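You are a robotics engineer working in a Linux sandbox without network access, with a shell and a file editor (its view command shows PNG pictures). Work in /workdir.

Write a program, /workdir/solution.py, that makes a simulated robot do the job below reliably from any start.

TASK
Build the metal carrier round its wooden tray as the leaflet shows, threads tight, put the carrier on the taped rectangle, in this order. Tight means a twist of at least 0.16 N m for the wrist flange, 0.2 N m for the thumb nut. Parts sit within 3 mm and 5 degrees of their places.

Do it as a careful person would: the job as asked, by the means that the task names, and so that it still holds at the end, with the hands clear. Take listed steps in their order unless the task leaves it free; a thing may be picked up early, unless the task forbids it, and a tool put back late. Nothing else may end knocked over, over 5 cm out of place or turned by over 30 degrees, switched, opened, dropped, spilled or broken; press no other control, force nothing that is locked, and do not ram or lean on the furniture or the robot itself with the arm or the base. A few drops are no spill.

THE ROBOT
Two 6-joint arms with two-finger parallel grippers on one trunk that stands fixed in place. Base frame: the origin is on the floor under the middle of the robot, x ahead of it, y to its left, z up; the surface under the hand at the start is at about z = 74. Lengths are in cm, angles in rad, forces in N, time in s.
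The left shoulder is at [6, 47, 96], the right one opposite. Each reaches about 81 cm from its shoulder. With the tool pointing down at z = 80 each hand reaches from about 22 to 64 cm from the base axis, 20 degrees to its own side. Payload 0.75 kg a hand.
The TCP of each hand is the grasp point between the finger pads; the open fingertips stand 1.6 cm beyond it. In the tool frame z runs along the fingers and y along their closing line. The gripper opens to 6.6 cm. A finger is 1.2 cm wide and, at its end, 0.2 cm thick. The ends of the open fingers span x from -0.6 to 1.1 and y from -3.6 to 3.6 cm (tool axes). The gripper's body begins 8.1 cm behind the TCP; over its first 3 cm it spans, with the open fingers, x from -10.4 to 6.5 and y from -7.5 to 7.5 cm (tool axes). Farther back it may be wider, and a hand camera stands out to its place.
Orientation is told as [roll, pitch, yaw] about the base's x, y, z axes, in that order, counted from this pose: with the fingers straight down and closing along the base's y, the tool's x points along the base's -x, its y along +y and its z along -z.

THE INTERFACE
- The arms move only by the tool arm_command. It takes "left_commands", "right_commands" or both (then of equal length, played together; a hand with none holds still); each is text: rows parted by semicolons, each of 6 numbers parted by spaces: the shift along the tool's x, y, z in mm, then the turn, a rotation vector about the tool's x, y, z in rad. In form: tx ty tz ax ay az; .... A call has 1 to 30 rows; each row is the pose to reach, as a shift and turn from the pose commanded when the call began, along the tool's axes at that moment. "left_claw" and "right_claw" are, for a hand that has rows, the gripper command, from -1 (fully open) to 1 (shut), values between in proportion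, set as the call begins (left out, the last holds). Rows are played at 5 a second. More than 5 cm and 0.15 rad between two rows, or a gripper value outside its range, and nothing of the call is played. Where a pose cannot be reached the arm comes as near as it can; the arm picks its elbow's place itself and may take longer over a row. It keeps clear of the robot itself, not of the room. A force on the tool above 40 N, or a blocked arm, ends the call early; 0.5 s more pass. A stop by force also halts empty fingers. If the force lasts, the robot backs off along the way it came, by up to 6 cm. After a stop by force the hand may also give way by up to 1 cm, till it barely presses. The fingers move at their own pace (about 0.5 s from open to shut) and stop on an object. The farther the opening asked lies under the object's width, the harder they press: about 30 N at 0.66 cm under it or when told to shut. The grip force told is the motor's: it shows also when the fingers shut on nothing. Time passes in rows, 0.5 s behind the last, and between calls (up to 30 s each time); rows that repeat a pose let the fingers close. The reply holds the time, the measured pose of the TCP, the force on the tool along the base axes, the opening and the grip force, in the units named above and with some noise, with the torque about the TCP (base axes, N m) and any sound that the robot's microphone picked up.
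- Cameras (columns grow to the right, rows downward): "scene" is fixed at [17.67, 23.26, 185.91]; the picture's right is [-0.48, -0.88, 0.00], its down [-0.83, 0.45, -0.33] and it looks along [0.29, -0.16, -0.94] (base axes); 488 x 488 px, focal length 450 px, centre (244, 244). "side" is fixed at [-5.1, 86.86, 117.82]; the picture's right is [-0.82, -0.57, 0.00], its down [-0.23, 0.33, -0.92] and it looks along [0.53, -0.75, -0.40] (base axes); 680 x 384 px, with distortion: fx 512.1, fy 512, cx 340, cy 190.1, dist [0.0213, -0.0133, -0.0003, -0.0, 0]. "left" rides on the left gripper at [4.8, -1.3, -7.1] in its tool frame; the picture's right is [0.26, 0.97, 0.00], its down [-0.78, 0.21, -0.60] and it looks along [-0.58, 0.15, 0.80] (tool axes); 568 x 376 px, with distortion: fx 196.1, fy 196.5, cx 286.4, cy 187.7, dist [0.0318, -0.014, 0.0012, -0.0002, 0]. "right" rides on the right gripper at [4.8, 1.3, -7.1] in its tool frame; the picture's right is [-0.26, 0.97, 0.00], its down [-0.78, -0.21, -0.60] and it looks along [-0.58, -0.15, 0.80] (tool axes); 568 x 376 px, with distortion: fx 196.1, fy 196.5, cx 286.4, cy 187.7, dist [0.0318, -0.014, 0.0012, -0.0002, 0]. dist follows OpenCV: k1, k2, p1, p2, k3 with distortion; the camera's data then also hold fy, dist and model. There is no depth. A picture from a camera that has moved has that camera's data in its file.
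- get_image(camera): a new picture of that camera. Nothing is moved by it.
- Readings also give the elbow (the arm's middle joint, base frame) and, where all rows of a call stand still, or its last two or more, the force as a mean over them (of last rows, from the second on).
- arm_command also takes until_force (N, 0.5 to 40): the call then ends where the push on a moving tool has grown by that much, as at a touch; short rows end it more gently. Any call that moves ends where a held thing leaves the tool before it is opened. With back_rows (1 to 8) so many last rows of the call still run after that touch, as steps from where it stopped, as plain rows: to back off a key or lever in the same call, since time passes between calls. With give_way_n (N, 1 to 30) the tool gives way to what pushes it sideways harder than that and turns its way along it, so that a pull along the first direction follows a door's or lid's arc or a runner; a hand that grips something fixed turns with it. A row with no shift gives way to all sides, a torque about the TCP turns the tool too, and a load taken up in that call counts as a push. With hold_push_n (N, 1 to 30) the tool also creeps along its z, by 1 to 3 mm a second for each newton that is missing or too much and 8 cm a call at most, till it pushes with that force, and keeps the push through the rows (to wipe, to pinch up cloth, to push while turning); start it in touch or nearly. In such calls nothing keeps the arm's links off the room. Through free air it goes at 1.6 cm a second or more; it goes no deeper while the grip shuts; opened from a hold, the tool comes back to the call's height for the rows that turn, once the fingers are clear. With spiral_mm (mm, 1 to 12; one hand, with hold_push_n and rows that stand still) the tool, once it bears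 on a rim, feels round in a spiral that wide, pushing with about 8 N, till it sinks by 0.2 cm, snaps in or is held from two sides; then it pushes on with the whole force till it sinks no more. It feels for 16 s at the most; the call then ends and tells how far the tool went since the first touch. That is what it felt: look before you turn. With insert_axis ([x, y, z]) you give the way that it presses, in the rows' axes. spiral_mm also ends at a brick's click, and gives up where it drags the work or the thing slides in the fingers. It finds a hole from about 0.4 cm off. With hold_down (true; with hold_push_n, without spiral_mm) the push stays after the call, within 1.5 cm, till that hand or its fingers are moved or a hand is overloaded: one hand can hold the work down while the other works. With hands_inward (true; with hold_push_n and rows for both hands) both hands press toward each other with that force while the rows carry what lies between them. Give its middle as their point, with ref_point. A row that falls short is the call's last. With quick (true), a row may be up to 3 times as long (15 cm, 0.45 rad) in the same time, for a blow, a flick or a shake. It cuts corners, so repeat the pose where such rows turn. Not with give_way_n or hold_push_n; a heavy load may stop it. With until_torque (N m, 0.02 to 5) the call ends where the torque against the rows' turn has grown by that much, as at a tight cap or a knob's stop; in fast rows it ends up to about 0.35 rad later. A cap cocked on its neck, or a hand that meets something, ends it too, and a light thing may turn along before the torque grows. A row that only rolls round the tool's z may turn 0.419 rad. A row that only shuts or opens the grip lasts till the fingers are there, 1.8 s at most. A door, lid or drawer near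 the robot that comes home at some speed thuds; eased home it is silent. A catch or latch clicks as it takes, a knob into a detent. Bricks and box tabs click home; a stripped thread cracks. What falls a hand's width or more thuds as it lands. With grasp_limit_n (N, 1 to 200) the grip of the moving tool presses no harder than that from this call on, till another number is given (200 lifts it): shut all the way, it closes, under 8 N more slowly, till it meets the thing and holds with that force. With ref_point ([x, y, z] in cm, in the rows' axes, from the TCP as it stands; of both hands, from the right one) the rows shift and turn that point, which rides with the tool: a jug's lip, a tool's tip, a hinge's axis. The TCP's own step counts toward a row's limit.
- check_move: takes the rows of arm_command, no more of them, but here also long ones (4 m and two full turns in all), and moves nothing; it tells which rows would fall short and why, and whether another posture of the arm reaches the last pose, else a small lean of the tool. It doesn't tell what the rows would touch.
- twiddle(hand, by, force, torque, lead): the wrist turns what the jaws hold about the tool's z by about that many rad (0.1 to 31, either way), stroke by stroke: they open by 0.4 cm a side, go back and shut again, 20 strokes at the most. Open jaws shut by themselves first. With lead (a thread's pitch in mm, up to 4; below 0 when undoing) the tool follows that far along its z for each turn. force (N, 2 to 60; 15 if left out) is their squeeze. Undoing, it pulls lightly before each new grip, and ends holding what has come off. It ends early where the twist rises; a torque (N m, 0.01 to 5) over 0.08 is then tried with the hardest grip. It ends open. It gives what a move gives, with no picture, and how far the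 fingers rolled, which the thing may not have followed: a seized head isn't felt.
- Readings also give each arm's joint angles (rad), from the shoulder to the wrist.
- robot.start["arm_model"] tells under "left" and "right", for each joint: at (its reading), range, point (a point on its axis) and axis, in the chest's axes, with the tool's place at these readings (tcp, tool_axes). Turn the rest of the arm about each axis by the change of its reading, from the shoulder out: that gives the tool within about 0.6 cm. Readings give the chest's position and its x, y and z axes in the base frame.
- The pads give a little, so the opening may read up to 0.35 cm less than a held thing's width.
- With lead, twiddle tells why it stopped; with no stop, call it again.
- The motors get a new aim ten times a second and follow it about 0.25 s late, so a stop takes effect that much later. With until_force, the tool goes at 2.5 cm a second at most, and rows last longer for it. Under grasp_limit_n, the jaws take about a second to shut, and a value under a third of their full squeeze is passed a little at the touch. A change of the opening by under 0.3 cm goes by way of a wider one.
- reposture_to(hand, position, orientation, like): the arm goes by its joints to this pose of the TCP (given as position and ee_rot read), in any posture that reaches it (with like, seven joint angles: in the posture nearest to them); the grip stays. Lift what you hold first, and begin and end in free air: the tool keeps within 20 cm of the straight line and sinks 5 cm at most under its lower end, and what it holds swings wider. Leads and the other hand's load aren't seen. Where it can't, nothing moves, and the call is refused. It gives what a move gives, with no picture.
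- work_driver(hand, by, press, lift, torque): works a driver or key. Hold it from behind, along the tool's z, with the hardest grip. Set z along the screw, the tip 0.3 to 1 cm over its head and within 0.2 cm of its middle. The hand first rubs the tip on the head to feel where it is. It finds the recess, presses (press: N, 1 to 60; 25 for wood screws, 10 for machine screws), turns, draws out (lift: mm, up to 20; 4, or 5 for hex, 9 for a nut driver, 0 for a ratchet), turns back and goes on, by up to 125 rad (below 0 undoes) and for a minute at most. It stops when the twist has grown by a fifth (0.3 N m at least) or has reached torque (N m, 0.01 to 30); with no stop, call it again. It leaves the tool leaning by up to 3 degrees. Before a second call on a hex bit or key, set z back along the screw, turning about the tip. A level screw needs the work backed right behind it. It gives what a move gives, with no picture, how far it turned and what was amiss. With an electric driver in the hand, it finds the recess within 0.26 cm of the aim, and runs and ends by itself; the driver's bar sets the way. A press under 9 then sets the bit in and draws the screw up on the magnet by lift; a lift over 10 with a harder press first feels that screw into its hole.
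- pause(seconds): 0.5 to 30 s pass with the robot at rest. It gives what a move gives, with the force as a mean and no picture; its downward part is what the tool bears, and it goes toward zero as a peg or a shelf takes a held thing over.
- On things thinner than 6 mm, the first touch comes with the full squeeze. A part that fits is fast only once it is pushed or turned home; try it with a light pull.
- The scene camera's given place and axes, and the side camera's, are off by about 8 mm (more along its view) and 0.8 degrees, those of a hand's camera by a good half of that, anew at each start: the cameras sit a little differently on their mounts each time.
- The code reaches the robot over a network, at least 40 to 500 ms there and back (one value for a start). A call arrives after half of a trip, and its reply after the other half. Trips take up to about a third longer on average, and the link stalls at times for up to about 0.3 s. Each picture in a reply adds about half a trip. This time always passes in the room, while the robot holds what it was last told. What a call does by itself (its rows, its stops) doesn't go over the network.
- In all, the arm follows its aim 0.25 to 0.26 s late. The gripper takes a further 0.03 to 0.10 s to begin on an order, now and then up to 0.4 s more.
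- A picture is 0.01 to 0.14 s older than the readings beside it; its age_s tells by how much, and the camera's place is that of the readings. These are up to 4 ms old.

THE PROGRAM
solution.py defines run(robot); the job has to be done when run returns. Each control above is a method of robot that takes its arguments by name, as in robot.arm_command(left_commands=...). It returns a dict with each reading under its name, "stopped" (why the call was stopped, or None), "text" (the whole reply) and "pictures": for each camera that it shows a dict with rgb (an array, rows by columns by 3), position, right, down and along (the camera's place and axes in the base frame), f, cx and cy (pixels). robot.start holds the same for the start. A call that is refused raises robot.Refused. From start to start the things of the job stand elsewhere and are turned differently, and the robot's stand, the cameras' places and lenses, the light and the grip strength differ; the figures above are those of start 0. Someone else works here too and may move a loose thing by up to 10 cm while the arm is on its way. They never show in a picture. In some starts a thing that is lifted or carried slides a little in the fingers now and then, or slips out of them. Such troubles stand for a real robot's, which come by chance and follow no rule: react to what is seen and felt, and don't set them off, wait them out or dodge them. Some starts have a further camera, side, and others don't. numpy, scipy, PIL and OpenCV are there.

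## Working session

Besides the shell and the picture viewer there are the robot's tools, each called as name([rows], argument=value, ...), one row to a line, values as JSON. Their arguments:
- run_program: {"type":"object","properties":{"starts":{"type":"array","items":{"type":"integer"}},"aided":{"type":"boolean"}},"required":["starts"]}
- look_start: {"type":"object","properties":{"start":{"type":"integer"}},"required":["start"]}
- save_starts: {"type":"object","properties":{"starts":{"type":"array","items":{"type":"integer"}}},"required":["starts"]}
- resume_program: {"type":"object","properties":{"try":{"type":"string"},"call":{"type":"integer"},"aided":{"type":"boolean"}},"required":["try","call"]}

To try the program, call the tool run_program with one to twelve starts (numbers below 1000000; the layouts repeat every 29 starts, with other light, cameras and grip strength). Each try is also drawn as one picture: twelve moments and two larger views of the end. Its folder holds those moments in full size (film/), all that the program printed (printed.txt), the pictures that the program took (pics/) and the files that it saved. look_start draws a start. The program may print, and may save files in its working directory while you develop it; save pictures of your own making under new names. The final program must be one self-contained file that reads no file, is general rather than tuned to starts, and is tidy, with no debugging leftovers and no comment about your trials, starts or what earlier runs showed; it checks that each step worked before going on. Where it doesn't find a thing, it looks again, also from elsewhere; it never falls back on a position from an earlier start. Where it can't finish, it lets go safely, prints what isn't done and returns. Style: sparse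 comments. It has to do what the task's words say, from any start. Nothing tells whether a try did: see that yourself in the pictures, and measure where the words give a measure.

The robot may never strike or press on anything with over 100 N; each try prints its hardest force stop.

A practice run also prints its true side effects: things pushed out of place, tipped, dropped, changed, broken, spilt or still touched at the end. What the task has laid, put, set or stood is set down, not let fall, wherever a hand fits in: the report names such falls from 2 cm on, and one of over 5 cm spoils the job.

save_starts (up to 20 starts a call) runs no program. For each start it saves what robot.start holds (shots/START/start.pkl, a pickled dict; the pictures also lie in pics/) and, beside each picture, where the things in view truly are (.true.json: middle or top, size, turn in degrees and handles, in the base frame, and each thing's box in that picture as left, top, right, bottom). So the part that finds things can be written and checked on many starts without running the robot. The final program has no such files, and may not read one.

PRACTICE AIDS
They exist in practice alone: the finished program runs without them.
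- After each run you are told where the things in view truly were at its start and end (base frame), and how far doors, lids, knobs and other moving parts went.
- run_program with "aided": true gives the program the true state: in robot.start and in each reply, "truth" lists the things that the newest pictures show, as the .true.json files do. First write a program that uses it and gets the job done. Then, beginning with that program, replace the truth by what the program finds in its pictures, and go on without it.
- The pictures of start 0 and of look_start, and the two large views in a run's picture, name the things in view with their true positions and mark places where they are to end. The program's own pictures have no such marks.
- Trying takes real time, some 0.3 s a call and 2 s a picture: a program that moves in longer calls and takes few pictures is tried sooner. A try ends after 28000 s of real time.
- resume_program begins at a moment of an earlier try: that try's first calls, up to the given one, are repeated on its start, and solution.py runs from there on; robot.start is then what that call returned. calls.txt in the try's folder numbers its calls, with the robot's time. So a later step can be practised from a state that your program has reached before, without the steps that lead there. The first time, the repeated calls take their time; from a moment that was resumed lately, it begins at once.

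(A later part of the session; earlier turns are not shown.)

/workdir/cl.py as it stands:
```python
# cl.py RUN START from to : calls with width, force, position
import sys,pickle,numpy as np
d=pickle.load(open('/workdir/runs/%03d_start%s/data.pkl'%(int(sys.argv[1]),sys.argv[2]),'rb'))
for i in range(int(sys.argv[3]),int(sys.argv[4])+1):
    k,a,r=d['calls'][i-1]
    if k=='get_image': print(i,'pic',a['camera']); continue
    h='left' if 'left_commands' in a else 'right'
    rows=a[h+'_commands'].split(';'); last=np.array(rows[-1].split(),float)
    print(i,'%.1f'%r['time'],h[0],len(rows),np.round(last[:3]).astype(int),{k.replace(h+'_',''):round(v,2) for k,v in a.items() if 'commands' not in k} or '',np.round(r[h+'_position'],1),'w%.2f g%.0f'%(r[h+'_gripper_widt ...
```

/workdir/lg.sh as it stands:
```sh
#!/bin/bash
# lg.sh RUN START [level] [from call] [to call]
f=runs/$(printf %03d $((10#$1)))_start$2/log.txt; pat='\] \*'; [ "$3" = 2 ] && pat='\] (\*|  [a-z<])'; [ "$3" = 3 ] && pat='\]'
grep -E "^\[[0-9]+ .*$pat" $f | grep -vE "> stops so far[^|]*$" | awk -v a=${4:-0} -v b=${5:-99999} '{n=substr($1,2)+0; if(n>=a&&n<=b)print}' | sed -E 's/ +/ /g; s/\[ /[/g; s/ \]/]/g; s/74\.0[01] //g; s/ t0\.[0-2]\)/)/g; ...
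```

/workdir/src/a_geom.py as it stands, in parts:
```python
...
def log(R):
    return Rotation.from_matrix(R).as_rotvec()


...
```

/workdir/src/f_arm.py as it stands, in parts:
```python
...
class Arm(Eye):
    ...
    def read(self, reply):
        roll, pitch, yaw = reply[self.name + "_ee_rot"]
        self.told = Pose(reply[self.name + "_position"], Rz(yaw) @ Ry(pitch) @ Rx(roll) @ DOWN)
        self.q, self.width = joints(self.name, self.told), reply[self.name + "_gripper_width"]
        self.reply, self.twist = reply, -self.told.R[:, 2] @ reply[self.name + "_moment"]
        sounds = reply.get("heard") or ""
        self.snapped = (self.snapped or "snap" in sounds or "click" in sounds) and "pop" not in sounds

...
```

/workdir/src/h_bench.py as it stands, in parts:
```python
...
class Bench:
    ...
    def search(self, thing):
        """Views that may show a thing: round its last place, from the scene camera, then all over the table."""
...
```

```bash
cd /workdir && python - <<'E'
import re,numpy as np
# belief vs truth at first "aligned"/"dipped" of every insertion, and outcome
seatx={'cartridge':0,'tray':0}
for s in (1,3,4,6,7,8,9,10,11,12,14,16):
    L=open('/workdir/runs/014_start%d/log.txt'%s).read().split('\n'); out=[]; n=0; f=0; t0=0
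    for l in L:
        if '* take' in l: n=0; f=0; t0=int(re.match(r'\[\d+ (\d+)s',l).group(1))
        if '  dipped' in l: n+=1
        if '  feel' in l: f+=1
        m=re.search(r'(\d+)s p\d+\] \* installed (\w+)',l)
        if m: out.append('%s%d/%d'%(m.group(2)[:2],n,f))
    print(s,' '.join(out))
E
```

```text
1 tr1/2 ca1/0 ca1/0 ca1/0 ca1/0 ca1/0 pl19/37 pl1/0 he1/1 nu1/0 nu1/0 fl2/1 co1/0 co2/0
3 tr2/1 ca1/0 ca9/9 ca1/0 ca1/0 ca1/0 pl1/0 pl1/0 he1/2 nu1/0 nu5/1 fl2/2 co3/0 co2/0
4 tr1/0 ca1/0 ca1/0 ca3/3 ca1/0 ca1/0 pl1/0
6 tr1/2 ca1/0 ca1/0 ca1/0 ca1/0
7 tr1/0 ca1/0 ca2/4 ca1/0 ca1/0 ca1/0 pl1/0 pl1/0 he1/0 nu1/0 nu1/0 fl2/2 co4/0
8 
9 tr1/2 ca2/3 ca1/0 ca1/0 ca1/0 ca2/4 pl2/2 pl1/0 he3/6
10 tr1/0 ca1/0 ca2/2 ca1/0 ca1/2
11 tr1/0 ca1/1 ca1/0 ca1/0 ca2/2 ca1/0 pl2/2 pl1/0 he3/6 nu2/0 nu1/1 fl1/0 co11/3 co3/2
12 tr1/0 ca1/0
14 tr1/2 ca1/0 ca1/2 ca1/0 ca1/0 ca1/0
16 tr1/1 ca2/0 ca1/0 ca3/0
```

```bash
cd /workdir && python cl.py 14 11 876 882 | cut -c1-120;  python cl.py 14 11 1003 1008 | cut -c1-120; python cl.py 14 3 883 888 | cut -c1-120; python cl.py 14 3 905 910| cut -c1-120; python cl.py 14 1 1158 1163| cut -c1-120; python cl.py 14 1 1202 1207| cut -c1-120; W=140 ./lg.sh 14 11 2 850 912 | grep -v settle; W=150 ./lg.sh 14 7 1 700 903 | grep click
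```

```text
876 1600.9 l 2 [1 1 6]  [37.7 16.  96.6] w1.40 g30 [ 0  0 -3]  
877 1602.9 l 7 [-2  0 22]  [37.6 16.  95.4] w1.40 g30 [-4  4  2]  
878 1604.7 l 6 [  0  -2 -11]  [37.6 16.  95.2] w1.40 g30 [ 7 -9  1]  
879 1605.8 l 2 [-4 -2 22]  [37.5 15.9 94.8] w1.40 g30 [ 4 -3  7]  snap
880 1606.8 l 2 [  2   3 -14]  [37.5 15.9 94.8] w1.40 g30 [ 4 -4  2]  
881 1608.0 l 3 [  1   0 -12]  [37.5 15.9 95.2] w1.40 g30 [ 2 -2 -6]  pop
882 1609.9 l 6 [  2   1 -19]  [37.5 15.9 96.9] w1.40 g30 [ 0 -1 -7]  
1003 1774.8 l 5 [  2  -2 -10]  [37.4 15.8 95.3] w1.40 g30 [  8 -12  -1]  
1004 1775.8 l 2 [-8 -3 21]  [37.3 15.8 94.7] w1.40 g30 [0 0 2]  
1005 1776.9 l 2 [-4 -2 10]  [37.3 15.8 94.5] w1.40 g30 [ 4 -5 12]  snap
1006 1778.1 l 3 [  7   5 -20]  [37.3 15.8 94.5] w1.40 g30 [ 0 -1 -4]  
1007 1779.3 l 3 [  3   1 -11]  [37.3 15.8 94.6] w1.40 g30 [ 10 -12  -5]  
1008 1780.4 l 2 [-3 -1 11]  [37.3 15.8 94.6] w1.40 g30 [ 3 -5  0]  
883 1512.8 l 7 [ 0 -1 19]  [44.6 15.2 95.6] w1.38 g33 [0 1 3]  
884 1514.7 l 7 [  0   2 -14]  [44.6 15.2 95.3] w1.38 g33 [ 16 -12   2]  
885 1515.7 l 2 [-2  1 28]  [44.6 15.2 94.9] w1.38 g33 [-11   9   3]  snap
886 1516.9 l 3 [  2  -2 -18]  [44.6 15.2 94.9] w1.38 g33 [-4  2 -4]  
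887 1518.0 l 3 [  0   0 -13]  [44.6 15.2 95.4] w1.38 g33 [ 5 -3 -3]  pop
888 1519.8 l 6 [  1  -1 -20]  [44.6 15.2 97.2] w1.38 g33 [ 0  0 -6]  
905 1539.0 l 7 [-1  0 22]  [44.5 15.2 95.7] w1.38 g33 [-1  1  3]  
906 1540.8 l 6 [  0   2 -13]  [44.5 15.2 95.4] w1.38 g32 [ 17 -12   1]  
907 1541.7 l 2 [-3  0 26]  [44.5 15.3 94.9] w1.38 g33 [-6  3  4]  snap
908 1542.9 l 3 [  2  -3 -17]  [44.5 15.3 94.9] w1.38 g33 [ 6 -5 -1]  
909 1544.1 l 3 [  0   0 -13]  [44.5 15.3 94.9] w1.37 g33 [ 14 -13  -5]  
910 1545.0 l 2 [-1  1 13]  [44.5 15.3 94.9] w1.37 g33 [ 1 -1 -2]  
1158 2507.6 l 6 [  0   2 -11]  [38.6 16.5 95.4] w1.39 g33 [ 12 -12   1]  
1159 2509.0 l 2 [ 0  1 23]  [38.5 16.5 95. ] w1.39 g32 [1 0 6]  
1160 2510.4 l 2 [0 1 8]  [38.5 16.4 94.9] w1.39 g33 [ 6 -6 19]  snap
1161 2512.0 l 3 [  0  -3 -22]  [38.5 16.4 94.9] w1.39 g34 [ 0  0 -4]  
1162 2513.6 l 3 [ -1   0 -11]  [38.5 16.4 94.9] w1.39 g33 [ 8 -9 -8]  
1163 2514.9 l 2 [ 1  0 12]  [38.5 16.4 95.3] w1.39 g33 [0 0 1]  pop
1202 2593.8 l 7 [ 1 -1 19]  [40.7 27.2 95.4] w1.37 g34 [-6  2  0]  
1203 2595.4 l 3 [ 0  2 -8]  [40.7 27.2 95.1] w1.37 g33 [13 -6  1]  
1204 2596.7 l 2 [ 1  3 20]  [40.7 27.2 94.9] w1.37 g33 [ 4 -3 13]  snap
1205 2598.1 l 2 [ -1  -3 -14]  [40.7 27.2 94.9] w1.37 g33 [-1  0 -3]  
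1206 2599.7 l 3 [  0   0 -10]  [40.6 27.3 95.1] w1.37 g33 [ 0  0 -7]  pop
1207 2601.9 l 6 [ -1   0 -19]  [40.7 27.3 96.9] w1.37 g33 [ 0 -1 -8]  
[854 1549s p185] taken w1.40 F[2. -1. -7.] inhand [-0.01 0.03 -0.04] T[-30.32 -1.81 5.6] y-28 t1
[856 1554s p186] * TROUBLE the head is not where it should be measure<sight<align<insert<install<persist
[872 1596s p193] sight coupler [-0.07 -0.26 3.56|0.7 0.2 0.0] w1.40 F[-9. 10. -2.] T[-5.56 -0.1 23.6] y-52 t1
[874 1598s p194] sight coupler [0.03 -0.02 2.02|-0.1 -0.2 -0.0] w1.40 F[-1. 1. 3.] T[-5.45 0.06 22.1] y-52 t1
[874 1598s p194] aligned [0.03 -0.02 2.02|-0.1 -0.2 -0.0]
[877 1603s p194] dipped [0.06 0.02 0.66|-0.9 -0.2 0.0] w1.40 F[-4. 4. 2.] T[-5.59 0.04 20.7] y-52 t1
[878 1605s p194] lower True calls 1 [0.03 0.01 0.46|-0.0 -0.2 -0.0] w1.40 F[7. -9. 1.] T[-5.59 0.04 20.6] y-52 t1
[879 1606s p194] <arm_command> heard: snap
[881 1608s p194] <arm_command> heard: pop
[881 1608s p194] * click False w1.40 F[2. -2. -6.] T[-5.59 0.04 20.5] y-52 t1
[883 1610s p195] sight coupler [-0.04 -0.01 2.22|1.3 -0.0 0.0] w1.40 F[0. -1. -7.] T[-5.53 0.12 22.3] y-52 t1
[883 1610s p195] aligned [-0.04 -0.01 2.22|1.3 -0.0 0.0]
[890 1619s p195] dipped [0.14 0.02 0.60|0.0 -0.6 -0.0] w1.40 F[-7. 6. -1.] T[-5.59 0.04 20.7] y-52 t1
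[891 1620s p195] lower True calls 1 [0.11 0.05 0.29|0.1 -0.4 -0.0] w1.40 F[1. -2. 5.] T[-5.59 0.04 20.3] y-52 t0
[892 1621s p195] <arm_command> heard: snap
[894 1623s p195] <arm_command> heard: pop
[894 1623s p195] * click False w1.40 F[3. -4. -3.] T[-5.59 0.04 20.6] y-52 t1
[896 1625s p196] sight coupler [-0.05 0.00 2.13|0.8 -0.1 0.0] w1.40 F[0. -1. -7.] T[-5.53 0.12 22.2] y-52 t1
[896 1625s p196] aligned [-0.05 0.00 2.13|0.8 -0.1 0.0]
[906 1637s p196] dipped [0.16 0.02 0.77|0.1 -0.8 -0.0] w1.40 F[-4. 3. 2.] T[-5.51 -0.02 20.9] y-52 t1
[907 1639s p196] lower True calls 1 [0.11 0.05 0.16|0.1 -0.1 0.0] w1.40 F[1. 1. 5.] T[-5.59 0.04 20.3] y-52 t0
[908 1640s p196] <arm_command> heard: snap
[910 1642s p196] <arm_command> heard: pop
[910 1642s p196] * click False w1.40 F[4. -3. -4.] T[-5.59 0.04 20.4] y-52 t0
[912 1644s p197] sight coupler [-0.04 0.11 2.16|0.9 -0.1 0.0] w1.40 F[-1. 1. -8.] T[-5.53 0.12 22.2] y-52 t1
[912 1644s p197] aligned [-0.04 0.11 2.16|0.9 -0.1 0.0]
[856 1655s p180] * click False w1.39 F[2. -3. -4.] T[-5.54 0.02 20.4] y68 t0
[865 1668s p181] * click False w1.39 F[-0. -1. -6.] T[-5.54 0.02 20.4] y68 t0
[882 1689s p182] * click False w1.39 F[1. -3. -3.] T[-5.54 0.02 20.4] y68 t0
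[899 1711s p183] * click True w1.39 F[3. -4. -9.] T[-5.54 0.02 20.2] y68 t0
```

```bash
cd /workdir && wc -l src/*.py && cat src/f_arm.py src/g_plan.py
```

```text
   173 src/a_geom.py
   129 src/b_shape.py
   226 src/c_parts.py
   215 src/d_vision.py
   147 src/e_world.py
   225 src/f_arm.py
    91 src/g_plan.py
   386 src/h_bench.py
   201 src/i_hands.py
   183 src/j_carrier.py
   405 src/k_job.py
  2381 total


# ---------------------------------------------------------------- the arms

LOW = vec(-1.7, -1.2, 0.55, -1.6, 0.14, -2.93)
HIGH = vec(1.9, 1.15, 2.7, 1.6, 1.95, 2.93)
OPEN = 6.6
STIFFNESS = vec(np.inf, 16000, 40000, np.inf, 5000, np.inf)
SUBSETS = grid(*[(0, 1)] * 6)[1:]


class Arm(Eye):
    """An arm with its hand camera; x[:6] are the errors of its joint readings."""
    DOUBT = vec(0.012, 0.012, 0.015, 0.05, 0.05, 0.08, 0.4, 0.45, 0.45, 0.006, 0.006, 0.006)

    def __init__(self, robot, name):
        self.robot, self.name, self.snapped = robot, name, False
        self.read(robot.start)
        self.load, self.stick, self.unsure = 0.0, np.zeros(6), spread(*[0] * 6, 0.0005, 0.002, *[0.001] * 4)
        self.guess_aim(chain(name, self.q + self.lead(self.q, 0))[0], 0.15)
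        picture = robot.start["pictures"].get(name) or robot.get_image(camera=name)["pictures"][name]
        super().__init__(name, self.told.inv @ View(picture).told)

    def read(self, reply):
        roll, pitch, yaw = reply[self.name + "_ee_rot"]
        self.told = Pose(reply[self.name + "_position"], Rz(yaw) @ Ry(pitch) @ Rx(roll) @ DOWN)
        self.q, self.width = joints(self.name, self.told), reply[self.name + "_gripper_width"]
        self.reply, self.twist = reply, -self.told.R[:, 2] @ reply[self.name + "_moment"]
        sounds = reply.get("heard") or ""
        self.snapped = (self.snapped or "snap" in sounds or "click" in sounds) and "pop" not in sounds

    def angles_of(self, view):
        self.q = joints(self.name, view.told @ self.mount.inv)
        return self.q

    def camera(self, q):
        tool, axes, points = chain(self.name, q + self.x[:6])
        cam = tool @ self.mount.nudged(self.x[6:])
        return cam, np.c_[np.c_[np.cross(axes, cam.p - points), axes].T, both(tool.R)]

    @property
    def angles(self):
        return self.q + self.x[:6]

    @property
    def pose(self):
        return chain(self.name, self.angles)[0]

    def strain(self, T):
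        """How awkward these tool poses are for the arm; infinite where it cannot take them."""
        q = joints(self.name, T) - self.x[:6]
        reach = stretch(self.name, T)
        reach = np.maximum(reach, np.sqrt(UPPER ** 2 + FORE ** 2 + 2 * UPPER * FORE * np.cos(q[..., 2] - CRANK)))
        cost = (np.maximum(reach - 52, 0) / 4) ** 2 + 2 * np.maximum(reach - 57, 0) ** 2 + 0.5 * q[..., 3] ** 2
        cost += (np.maximum(0.6 - q[..., 4], 0) / 0.35) ** 2 + (np.maximum(np.abs(q[..., 5]) - 2.4, 0) / 0.6) ** 2
        return np.where(np.all((q > LOW) & (q < HIGH), -1) & (reach < 59.3), cost, np.inf)

    def lead(self, q, way):
        """By how much the aims must lead the joints, against weight and friction, to move them that way."""
        tool, axes, points = chain(self.name, q)
        out = Rz(SIGN[self.name] * q[..., 0])[..., :1]
        levers = (np.stack([points[..., 2, :], points[..., 3, :], tool.p], -2) - SHOULDER[self.name]) @ out
        loads = levers[..., 0] @ np.array([(0, 0.016, -0.04, 0, 0, 0), (0, 0.016, 0.052, 0, -0.1, 0),
                                           (0, 0.009, -0.012, 0, 0.1, 0)])
        sag = vec(0, 0.6, -3, 0, 0, 0) - vec(0, 16, 2.6, 0, 1.6, 0) * loads
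        stick = vec(2.4, 8.7, 4.5, 3, 4, 2.8) + vec(0, 7, 2.3, 0, 0, 0) * loads
        bend = self.load * np.cross(axes, tool.p[..., None, :] - points)[..., 2] / STIFFNESS
        return (sag + way * stick) / 1000 + way * self.stick + bend

    def guess_aim(self, aim, doubt):
        """The readings do not tell the pose last commanded, so it is estimated along with the friction."""
        self.aim = aim
        self.unsure[:6], self.unsure[:, :6] = 0, 0
        self.unsure[:6, :6] = spread(*[doubt] * 3, *[doubt / 40] * 3)

    def learn(self):
        """Takes in where the joints that moved last have stopped, with nothing in the tool's way."""
        q, way = joints(self.name, self.aim), self.way
        tool, axes, points = chain(self.name, q)
        back = np.linalg.inv(np.c_[np.cross(axes, tool.p - points), axes].T)
        H, moved = np.c_[-back, np.diag(way)], way != 0
        S = (H @ self.unsure @ H.T + back @ spread(*[0.07] * 3, *[0.0025] * 3) @ back.T + 2e-6 * np.eye(6))[moved][:, moved]
        miss = (q - self.lead(self.q, way) - self.q)[moved]
        surprise = miss @ np.linalg.solve(S, miss)
        if surprise > 30:
            self.unsure[:6, :6] += spread(*[0.05] * 3, *[0.001] * 3)
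        gain = self.unsure @ H[moved].T @ np.linalg.inv(S) / max(1, surprise / 30)
        step = gain @ miss
        self.aim, self.stick = self.aim.nudged(step[:6]), self.stick + step[6:]
        self.unsure = self.unsure - gain @ H[moved] @ self.unsure + spread(*[0.005] * 3, *[1e-4] * 3, *[1e-5] * 6)

    def play(self, aims, opening=None, **options):
        """Sends aims, as the motors read them; tells whether all of them were played."""
        if opening is not None:
            options[self.name + "_claw"] = float(np.clip(1 - 2 * opening / OPEN, -1, 1))
        for i in range(0, len(aims.p), 30):
            rel, end = self.aim.inv @ aims[i:i + 30], aims[i:i + 30][-1]
            turns = log(rel.R)
            turns -= 2 * PI * unit(turns) * (np.cumsum(norm(np.diff(turns, axis=0, prepend=0), axis=1) > PI) % 2)[:, None]
            rows = ";".join(" ".join(f"{v:.5f}" for v in row) for row in np.c_[10 * rel.p, turns])
            self.read(self.robot.arm_command(**{self.name + "_commands": rows}, **options))
            if "now the measured" in self.reply["text"]:
                self.guess_aim(self.told, 0.1)
                return False
            if self.reply["stopped"] or "out of reach" in self.reply["text"]:
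                self.guess_aim(self.told, 0.5)
                return False
            carry = np.eye(12)
            carry[:6, :6] = lever(end.p - self.aim.p)
            self.aim, self.unsure = end, carry @ self.unsure @ carry.T
        return True

    def follow(self, legs, step=3.2, free=True, **options):
        """Goes along runs of joint angles; free says that the tool meets nothing on the way."""
        rows, last = [], joints(self.name, self.aim)
        for leg in legs:
            way = np.diff(leg, axis=0)
            way = np.sign(way) * (np.abs(way) * len(way) > 0.0008)
            q = leg - self.x[:6]
            aims = np.r_[[last], q + self.lead(q, np.r_[way[:1], way])]
            aims[:, 2] = np.maximum(aims[:, 2], 0.5)
            T = chain(self.name, aims)[0]
            d = T[1:].minus(T[:-1])
            most = np.r_[3.2, np.full(len(way), step)]
            pace = np.max([norm(d[:, :3], axis=1) / most, norm(d[:, 3:], axis=1) / np.minimum(0.135, 0.07 * most),
                           np.abs(np.diff(aims[:, :3], axis=0)).max(1) / np.minimum(0.1, 0.035 * most)], 0)
            s = np.r_[0, np.cumsum(pace + 1e-9)]
            n = int(s[-1]) + 1
            marks = np.linspace(0, s[-1], n + 1)[1:]
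            if n > 2:
                marks = np.interp(np.r_[np.arange(0.5, n), n], np.arange(n + 1), np.r_[0, marks])
            rows += [[np.interp(m, s, column) for column in aims.T] for m in marks]
            last = aims[-1]
        before = self.angles
        done = self.play(chain(self.name, np.array(rows + rows[-1:]))[0], **options)
        far = np.abs(leg[-1] - leg[-8:][0]) > 0.004
        self.way = way[-1] * far * done * ((self.angles - before) * way[-1] > 0.003 if len(legs) == 1 else 1)
        if free:
            self.learn()
        return done

    def straight(self, goal, start=None):
        start = start or self.pose
        d = goal.minus(start)
        count = 2 + int(norm(d[:3]) / 0.4 + norm(d[3:]) / 0.03)
        return joints(self.name, start.nudged(np.linspace(0, 1, count)[:, None] * d))

    def line(self, goal, step=1.5, **options):
        if stretch(self.name, goal) > 60:
            raise Trouble(f"the {self.name} arm does not reach far enough")
        return self.follow([self.straight(goal)], step, **options)

    def rise(self, height, step=0.8):
        """Goes straight up, and inward as far as the arm's length demands."""
        goal = self.pose.shifted(height * EZ)
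        while stretch(self.name, goal) > 59.5:
            goal = goal.shifted(0.1 * unit((SHOULDER[self.name] - goal.p) * (1, 1, 0)))
        return self.line(goal, step, free=False)

    def settle(self, goal, points=(TIP,), within=0.07, height=0.15, tries=5, hover=0.0, lean=0.02):
        """Brings points of the tool to where the goal has them, by as few joints as will do.

        With hover it stays that much higher, so that a dip takes the points there.
        """
        urge = np.zeros(6)
        for i in range(tries + 1):
            q = self.angles
            tool, axes, hubs = chain(self.name, q)
            shifts = np.r_[np.cross(axes[:, None], tool(points) - hubs[:, None]), [tool(points) - goal(points)]]
            up = shifts[..., 2].mean(1)
            A = np.c_[shifts[..., :2].reshape(7, -1) / within, np.r_[axes, [tool.minus(goal)[3:]]] / lean]
            A = np.c_[A - bool(hover) * np.outer(up / up[1], A[1]), (up - hover * (np.arange(7) == 6)) / height]
            slope, miss = A[:6], A[6]
            if np.abs(miss).max() < 1:
                return True
            if i < tries:
                some = SUBSETS[:, :, None] * slope
                steps = -np.linalg.solve(some @ some.swapaxes(1, 2) + 400 * np.eye(6), some @ miss[:, None])[..., 0]
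                left, scatter = np.abs(miss + steps @ slope), SUBSETS @ np.square(0.002 * norm(slope, axis=1))
                step = steps[np.argmin(scatter + np.square(left).sum(1) + 100 * np.maximum(left.max(1) - 0.8, 0))]
                self.follow([np.array([q, q + step + urge * np.sign(step)])], 1.5)
                urge = np.minimum(urge + 0.001, 0.004) * ((self.angles - q) * step < 0.25 * step ** 2)
        return False

    def dip(self, z, step=0.3):
        """Goes up or down to a height by the shoulder alone; friction holds the other joints."""
        q, at = self.angles, self.pose.p
        swing = (at[2] - z) / norm((at - SHOULDER[self.name])[:2])
        return self.follow([np.array([q, q + swing * np.eye(6)[1]])], step, free=swing < 0)

    def rest(self, rows=2, opening=None, **options):
        """Lets each joint rest in the middle of its friction."""
        aim = chain(self.name, self.q + self.lead(self.q, 0))[0]
        d = aim.minus(self.aim)
        n = 1 + int(norm(d[:3]) / 3 + norm(d[3:]) / 0.1)
        return self.play(self.aim.nudged(np.minimum(np.arange(1, n + rows) / n, 1)[:, None] * d), opening, **options)

    def jaws(self, opening, rows=3, **options):
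        return self.rest(rows, opening, **options)

    def bear(self, load):
        """Takes a change of the weight in the hand into account."""
        self.load = load
        self.unsure[:3, :3] += spread(0.02, 0.02, 0.08)

    def press(self, force):
        """Pushes straight down with about that force."""
        self.load -= force
        self.follow([np.array([self.angles, self.angles + (0, 0.001, 0.001, 0, 0, 0)])], free=False)
        self.load += force

    def sway(self, turns):
        """Swings the aim about the wrist by these small turns, a row for each."""
        wrist = Pose(self.aim.p - WRIST * self.aim.R[:, 2])
        return self.play(wrist @ Pose(R=exp(turns)) @ wrist.inv @ self.aim)

    @property
    def spun(self):
        return SIGN[self.name] * self.q[5]

    def roll(self, angle, step=0.4, still=2, about=0.0, **options):
        """Turns the tool about its own axis, or one that lies so far beside it along the pads."""
        n = 1 + int(abs(angle) / step)
        turns = Pose(about * EX, Rz(angle * np.minimum(np.arange(1, n + 1 + still) / n, 1)))
        return self.play(self.aim @ turns @ Pose(-about * EX), **options)


# ---------------------------------------------------------------- keeping clear

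def box_gaps(boxes, centres, radii):
    """The least gap between balls (last two axes) and boxes given as (rotations, middles, half sizes)."""
    R, middle, half = boxes
    flat_centres = centres.reshape(-1, 3)
    lo, hi = flat_centres.min(0) - 7, flat_centres.max(0) + 7
    extent = (np.abs(R) @ half[..., None])[..., 0]
    near = np.all((middle + extent > lo) & (middle - extent < hi), 1)
    if not near.any():
        return np.full(centres.shape[:-2], 9.0)
    R, middle, half = (a[near].astype(np.float32) for a in boxes)
    local = flat_centres.astype(np.float32) @ R.transpose(1, 2, 0).reshape(3, -1)
    d = np.abs(local.reshape(-1, 3, len(R)) - np.einsum("bi,bij->jb", middle, R)) - half.T
    gap = np.sqrt(np.square(np.maximum(d, 0)).sum(1)) + np.minimum(d.max(1), 0)
    return (gap.min(1).reshape(centres.shape[:-1]) - radii).min(-1)


def boxes_of(placed):
    """The boxes of (shape, pose) pairs."""
    placed = [(s.boxes, T) for s, T in placed if len(s.boxes)]
    return (np.concatenate([np.zeros((0, 3, 3))] + [np.tile(T.R, (len(b), 1, 1)) for b, T in placed]),
            np.concatenate([np.zeros((0, 3))] + [T(b[:, 0]) for b, T in placed]),
            np.concatenate([np.zeros((0, 3))] + [b[:, 1] for b, T in placed]))


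def arm_balls(hand, q, width, load=()):
    """Centres and radii of the balls that cover forearm, hand and load at these joint angles."""
    balls = np.vstack([hand_balls(hand, round(width, 1)), *load])
    tool, _, points = chain(hand, q)
    elbow, wrist = points[..., 2:3, :], points[..., 3:4, :]
    fore = wrist + vec(0.15, 0.35, 0.55, 0.8)[:, None] * (elbow - wrist)
    return np.concatenate([tool(balls[:, :3]), fore], -2), np.r_[balls[:, 3], [3.6] * 4]


def stand_shape():
    S = Shape()
    S.bulk((-30, 17.5), (-65, 65), (40, 84))
    for s in SIDES:
        S.bulk((-4, 15), (s * 37, s * 57), (84, 100))
    return S


def route(hand, start, goal, room, margin):
    """Joint angles to go by from start to goal; room(q) gives the gap to everything."""
    weights = vec(50, 50, 35, 14, 18, 9)
    ends = np.array([start, goal])
    tools = chain(hand, ends)[0][:, None]
    shafts = joints(hand, tools.shifted(np.arange(0, 15, 1.5)[:, None] * EZ))
    gaps = room(shafts.reshape(-1, 6)).reshape(2, -1)
    open_up = np.minimum.accumulate(gaps, 1) > np.minimum(gaps[:, :1], margin) - 0.2
    shafts, tight = shafts[open_up], gaps[open_up] - 0.2

    def clear(q):
        away = norm((q[:, None] - shafts) * weights, axis=2)
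        return room(q) >= np.minimum((tight + slope * away).min(1), margin * min(1, 0.6 + 5 * slope))

    def run(a, b):
        return np.linspace(a, b, 3 + int(norm((b - a) * weights) / 1.6))

    steps = np.r_[grid([0], [0], (2, 5, 9, 13, 17, 21, 26)), grid((-9, 0, 9), (-9, 0, 9), (1.5, 10, 20))]
    ladder = Pose(tools.p + steps @ Rz(tools.yaw[:, 0]).swapaxes(1, 2), tools.R)
    ladder = joints(hand, ladder[stretch(hand, ladder) < 58.5])
    ladder = ladder[np.all((ladder > LOW) & (ladder < HIGH), 1)]
    for count, wide, slope in ((0, 0, 0.15), (20, 0.6, 0.15), (50, 1.0, 0.08), (150, 1.4, 0.03)):
        nodes = start + np.clip(rng.uniform(-0.35, 1.35, (count, 1)), 0, 1) * (goal - start)
        d = wide * rng.normal(size=(count, 6)) * (0.15, 0.3, 0.2, 0.1, 0.08, 0.3) * rng.uniform(0.2, 1.3, (count, 1))
        d[:, 1] = -np.abs(d[:, 1])
        d[:, 4] -= (d[:, 1] + d[:, 2]) * np.cos(nodes[:, 3])
        nodes = np.r_[ladder, np.clip(nodes + d, np.minimum(LOW + 0.1, ends.min(0)), np.maximum(HIGH - 0.1, ends.max(0)))]
        nodes = np.r_[ends, nodes[clear(nodes)]] if count else ends
        cost, good = norm((nodes[:, None] - nodes) * weights, axis=2) + 5, set()
        for _ in range(2 + 5 * count):
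            before = dijkstra(cost, indices=1, return_predecessors=True)[1]
            if before[0] < 0:
                break
            path = [0]
            while path[-1] != 1:
                path.append(before[path[-1]])
            for a, b in zip(path, path[1:]):
                if (a, b) not in good and not clear(run(nodes[a], nodes[b])).all():
                    near = np.exp(-np.square(norm((nodes[[a, b], None] - nodes) * weights, axis=2) / 10))
                    cost += 6 * (np.outer(*near) + np.outer(*near[::-1])) * (cost > 0)
                    cost[a, b] = cost[b, a] = 0
                    break
                good.add((a, b))
            else:
                return [run(nodes[a], nodes[b]) for a, b in zip(path, path[1:])]
    return None
```

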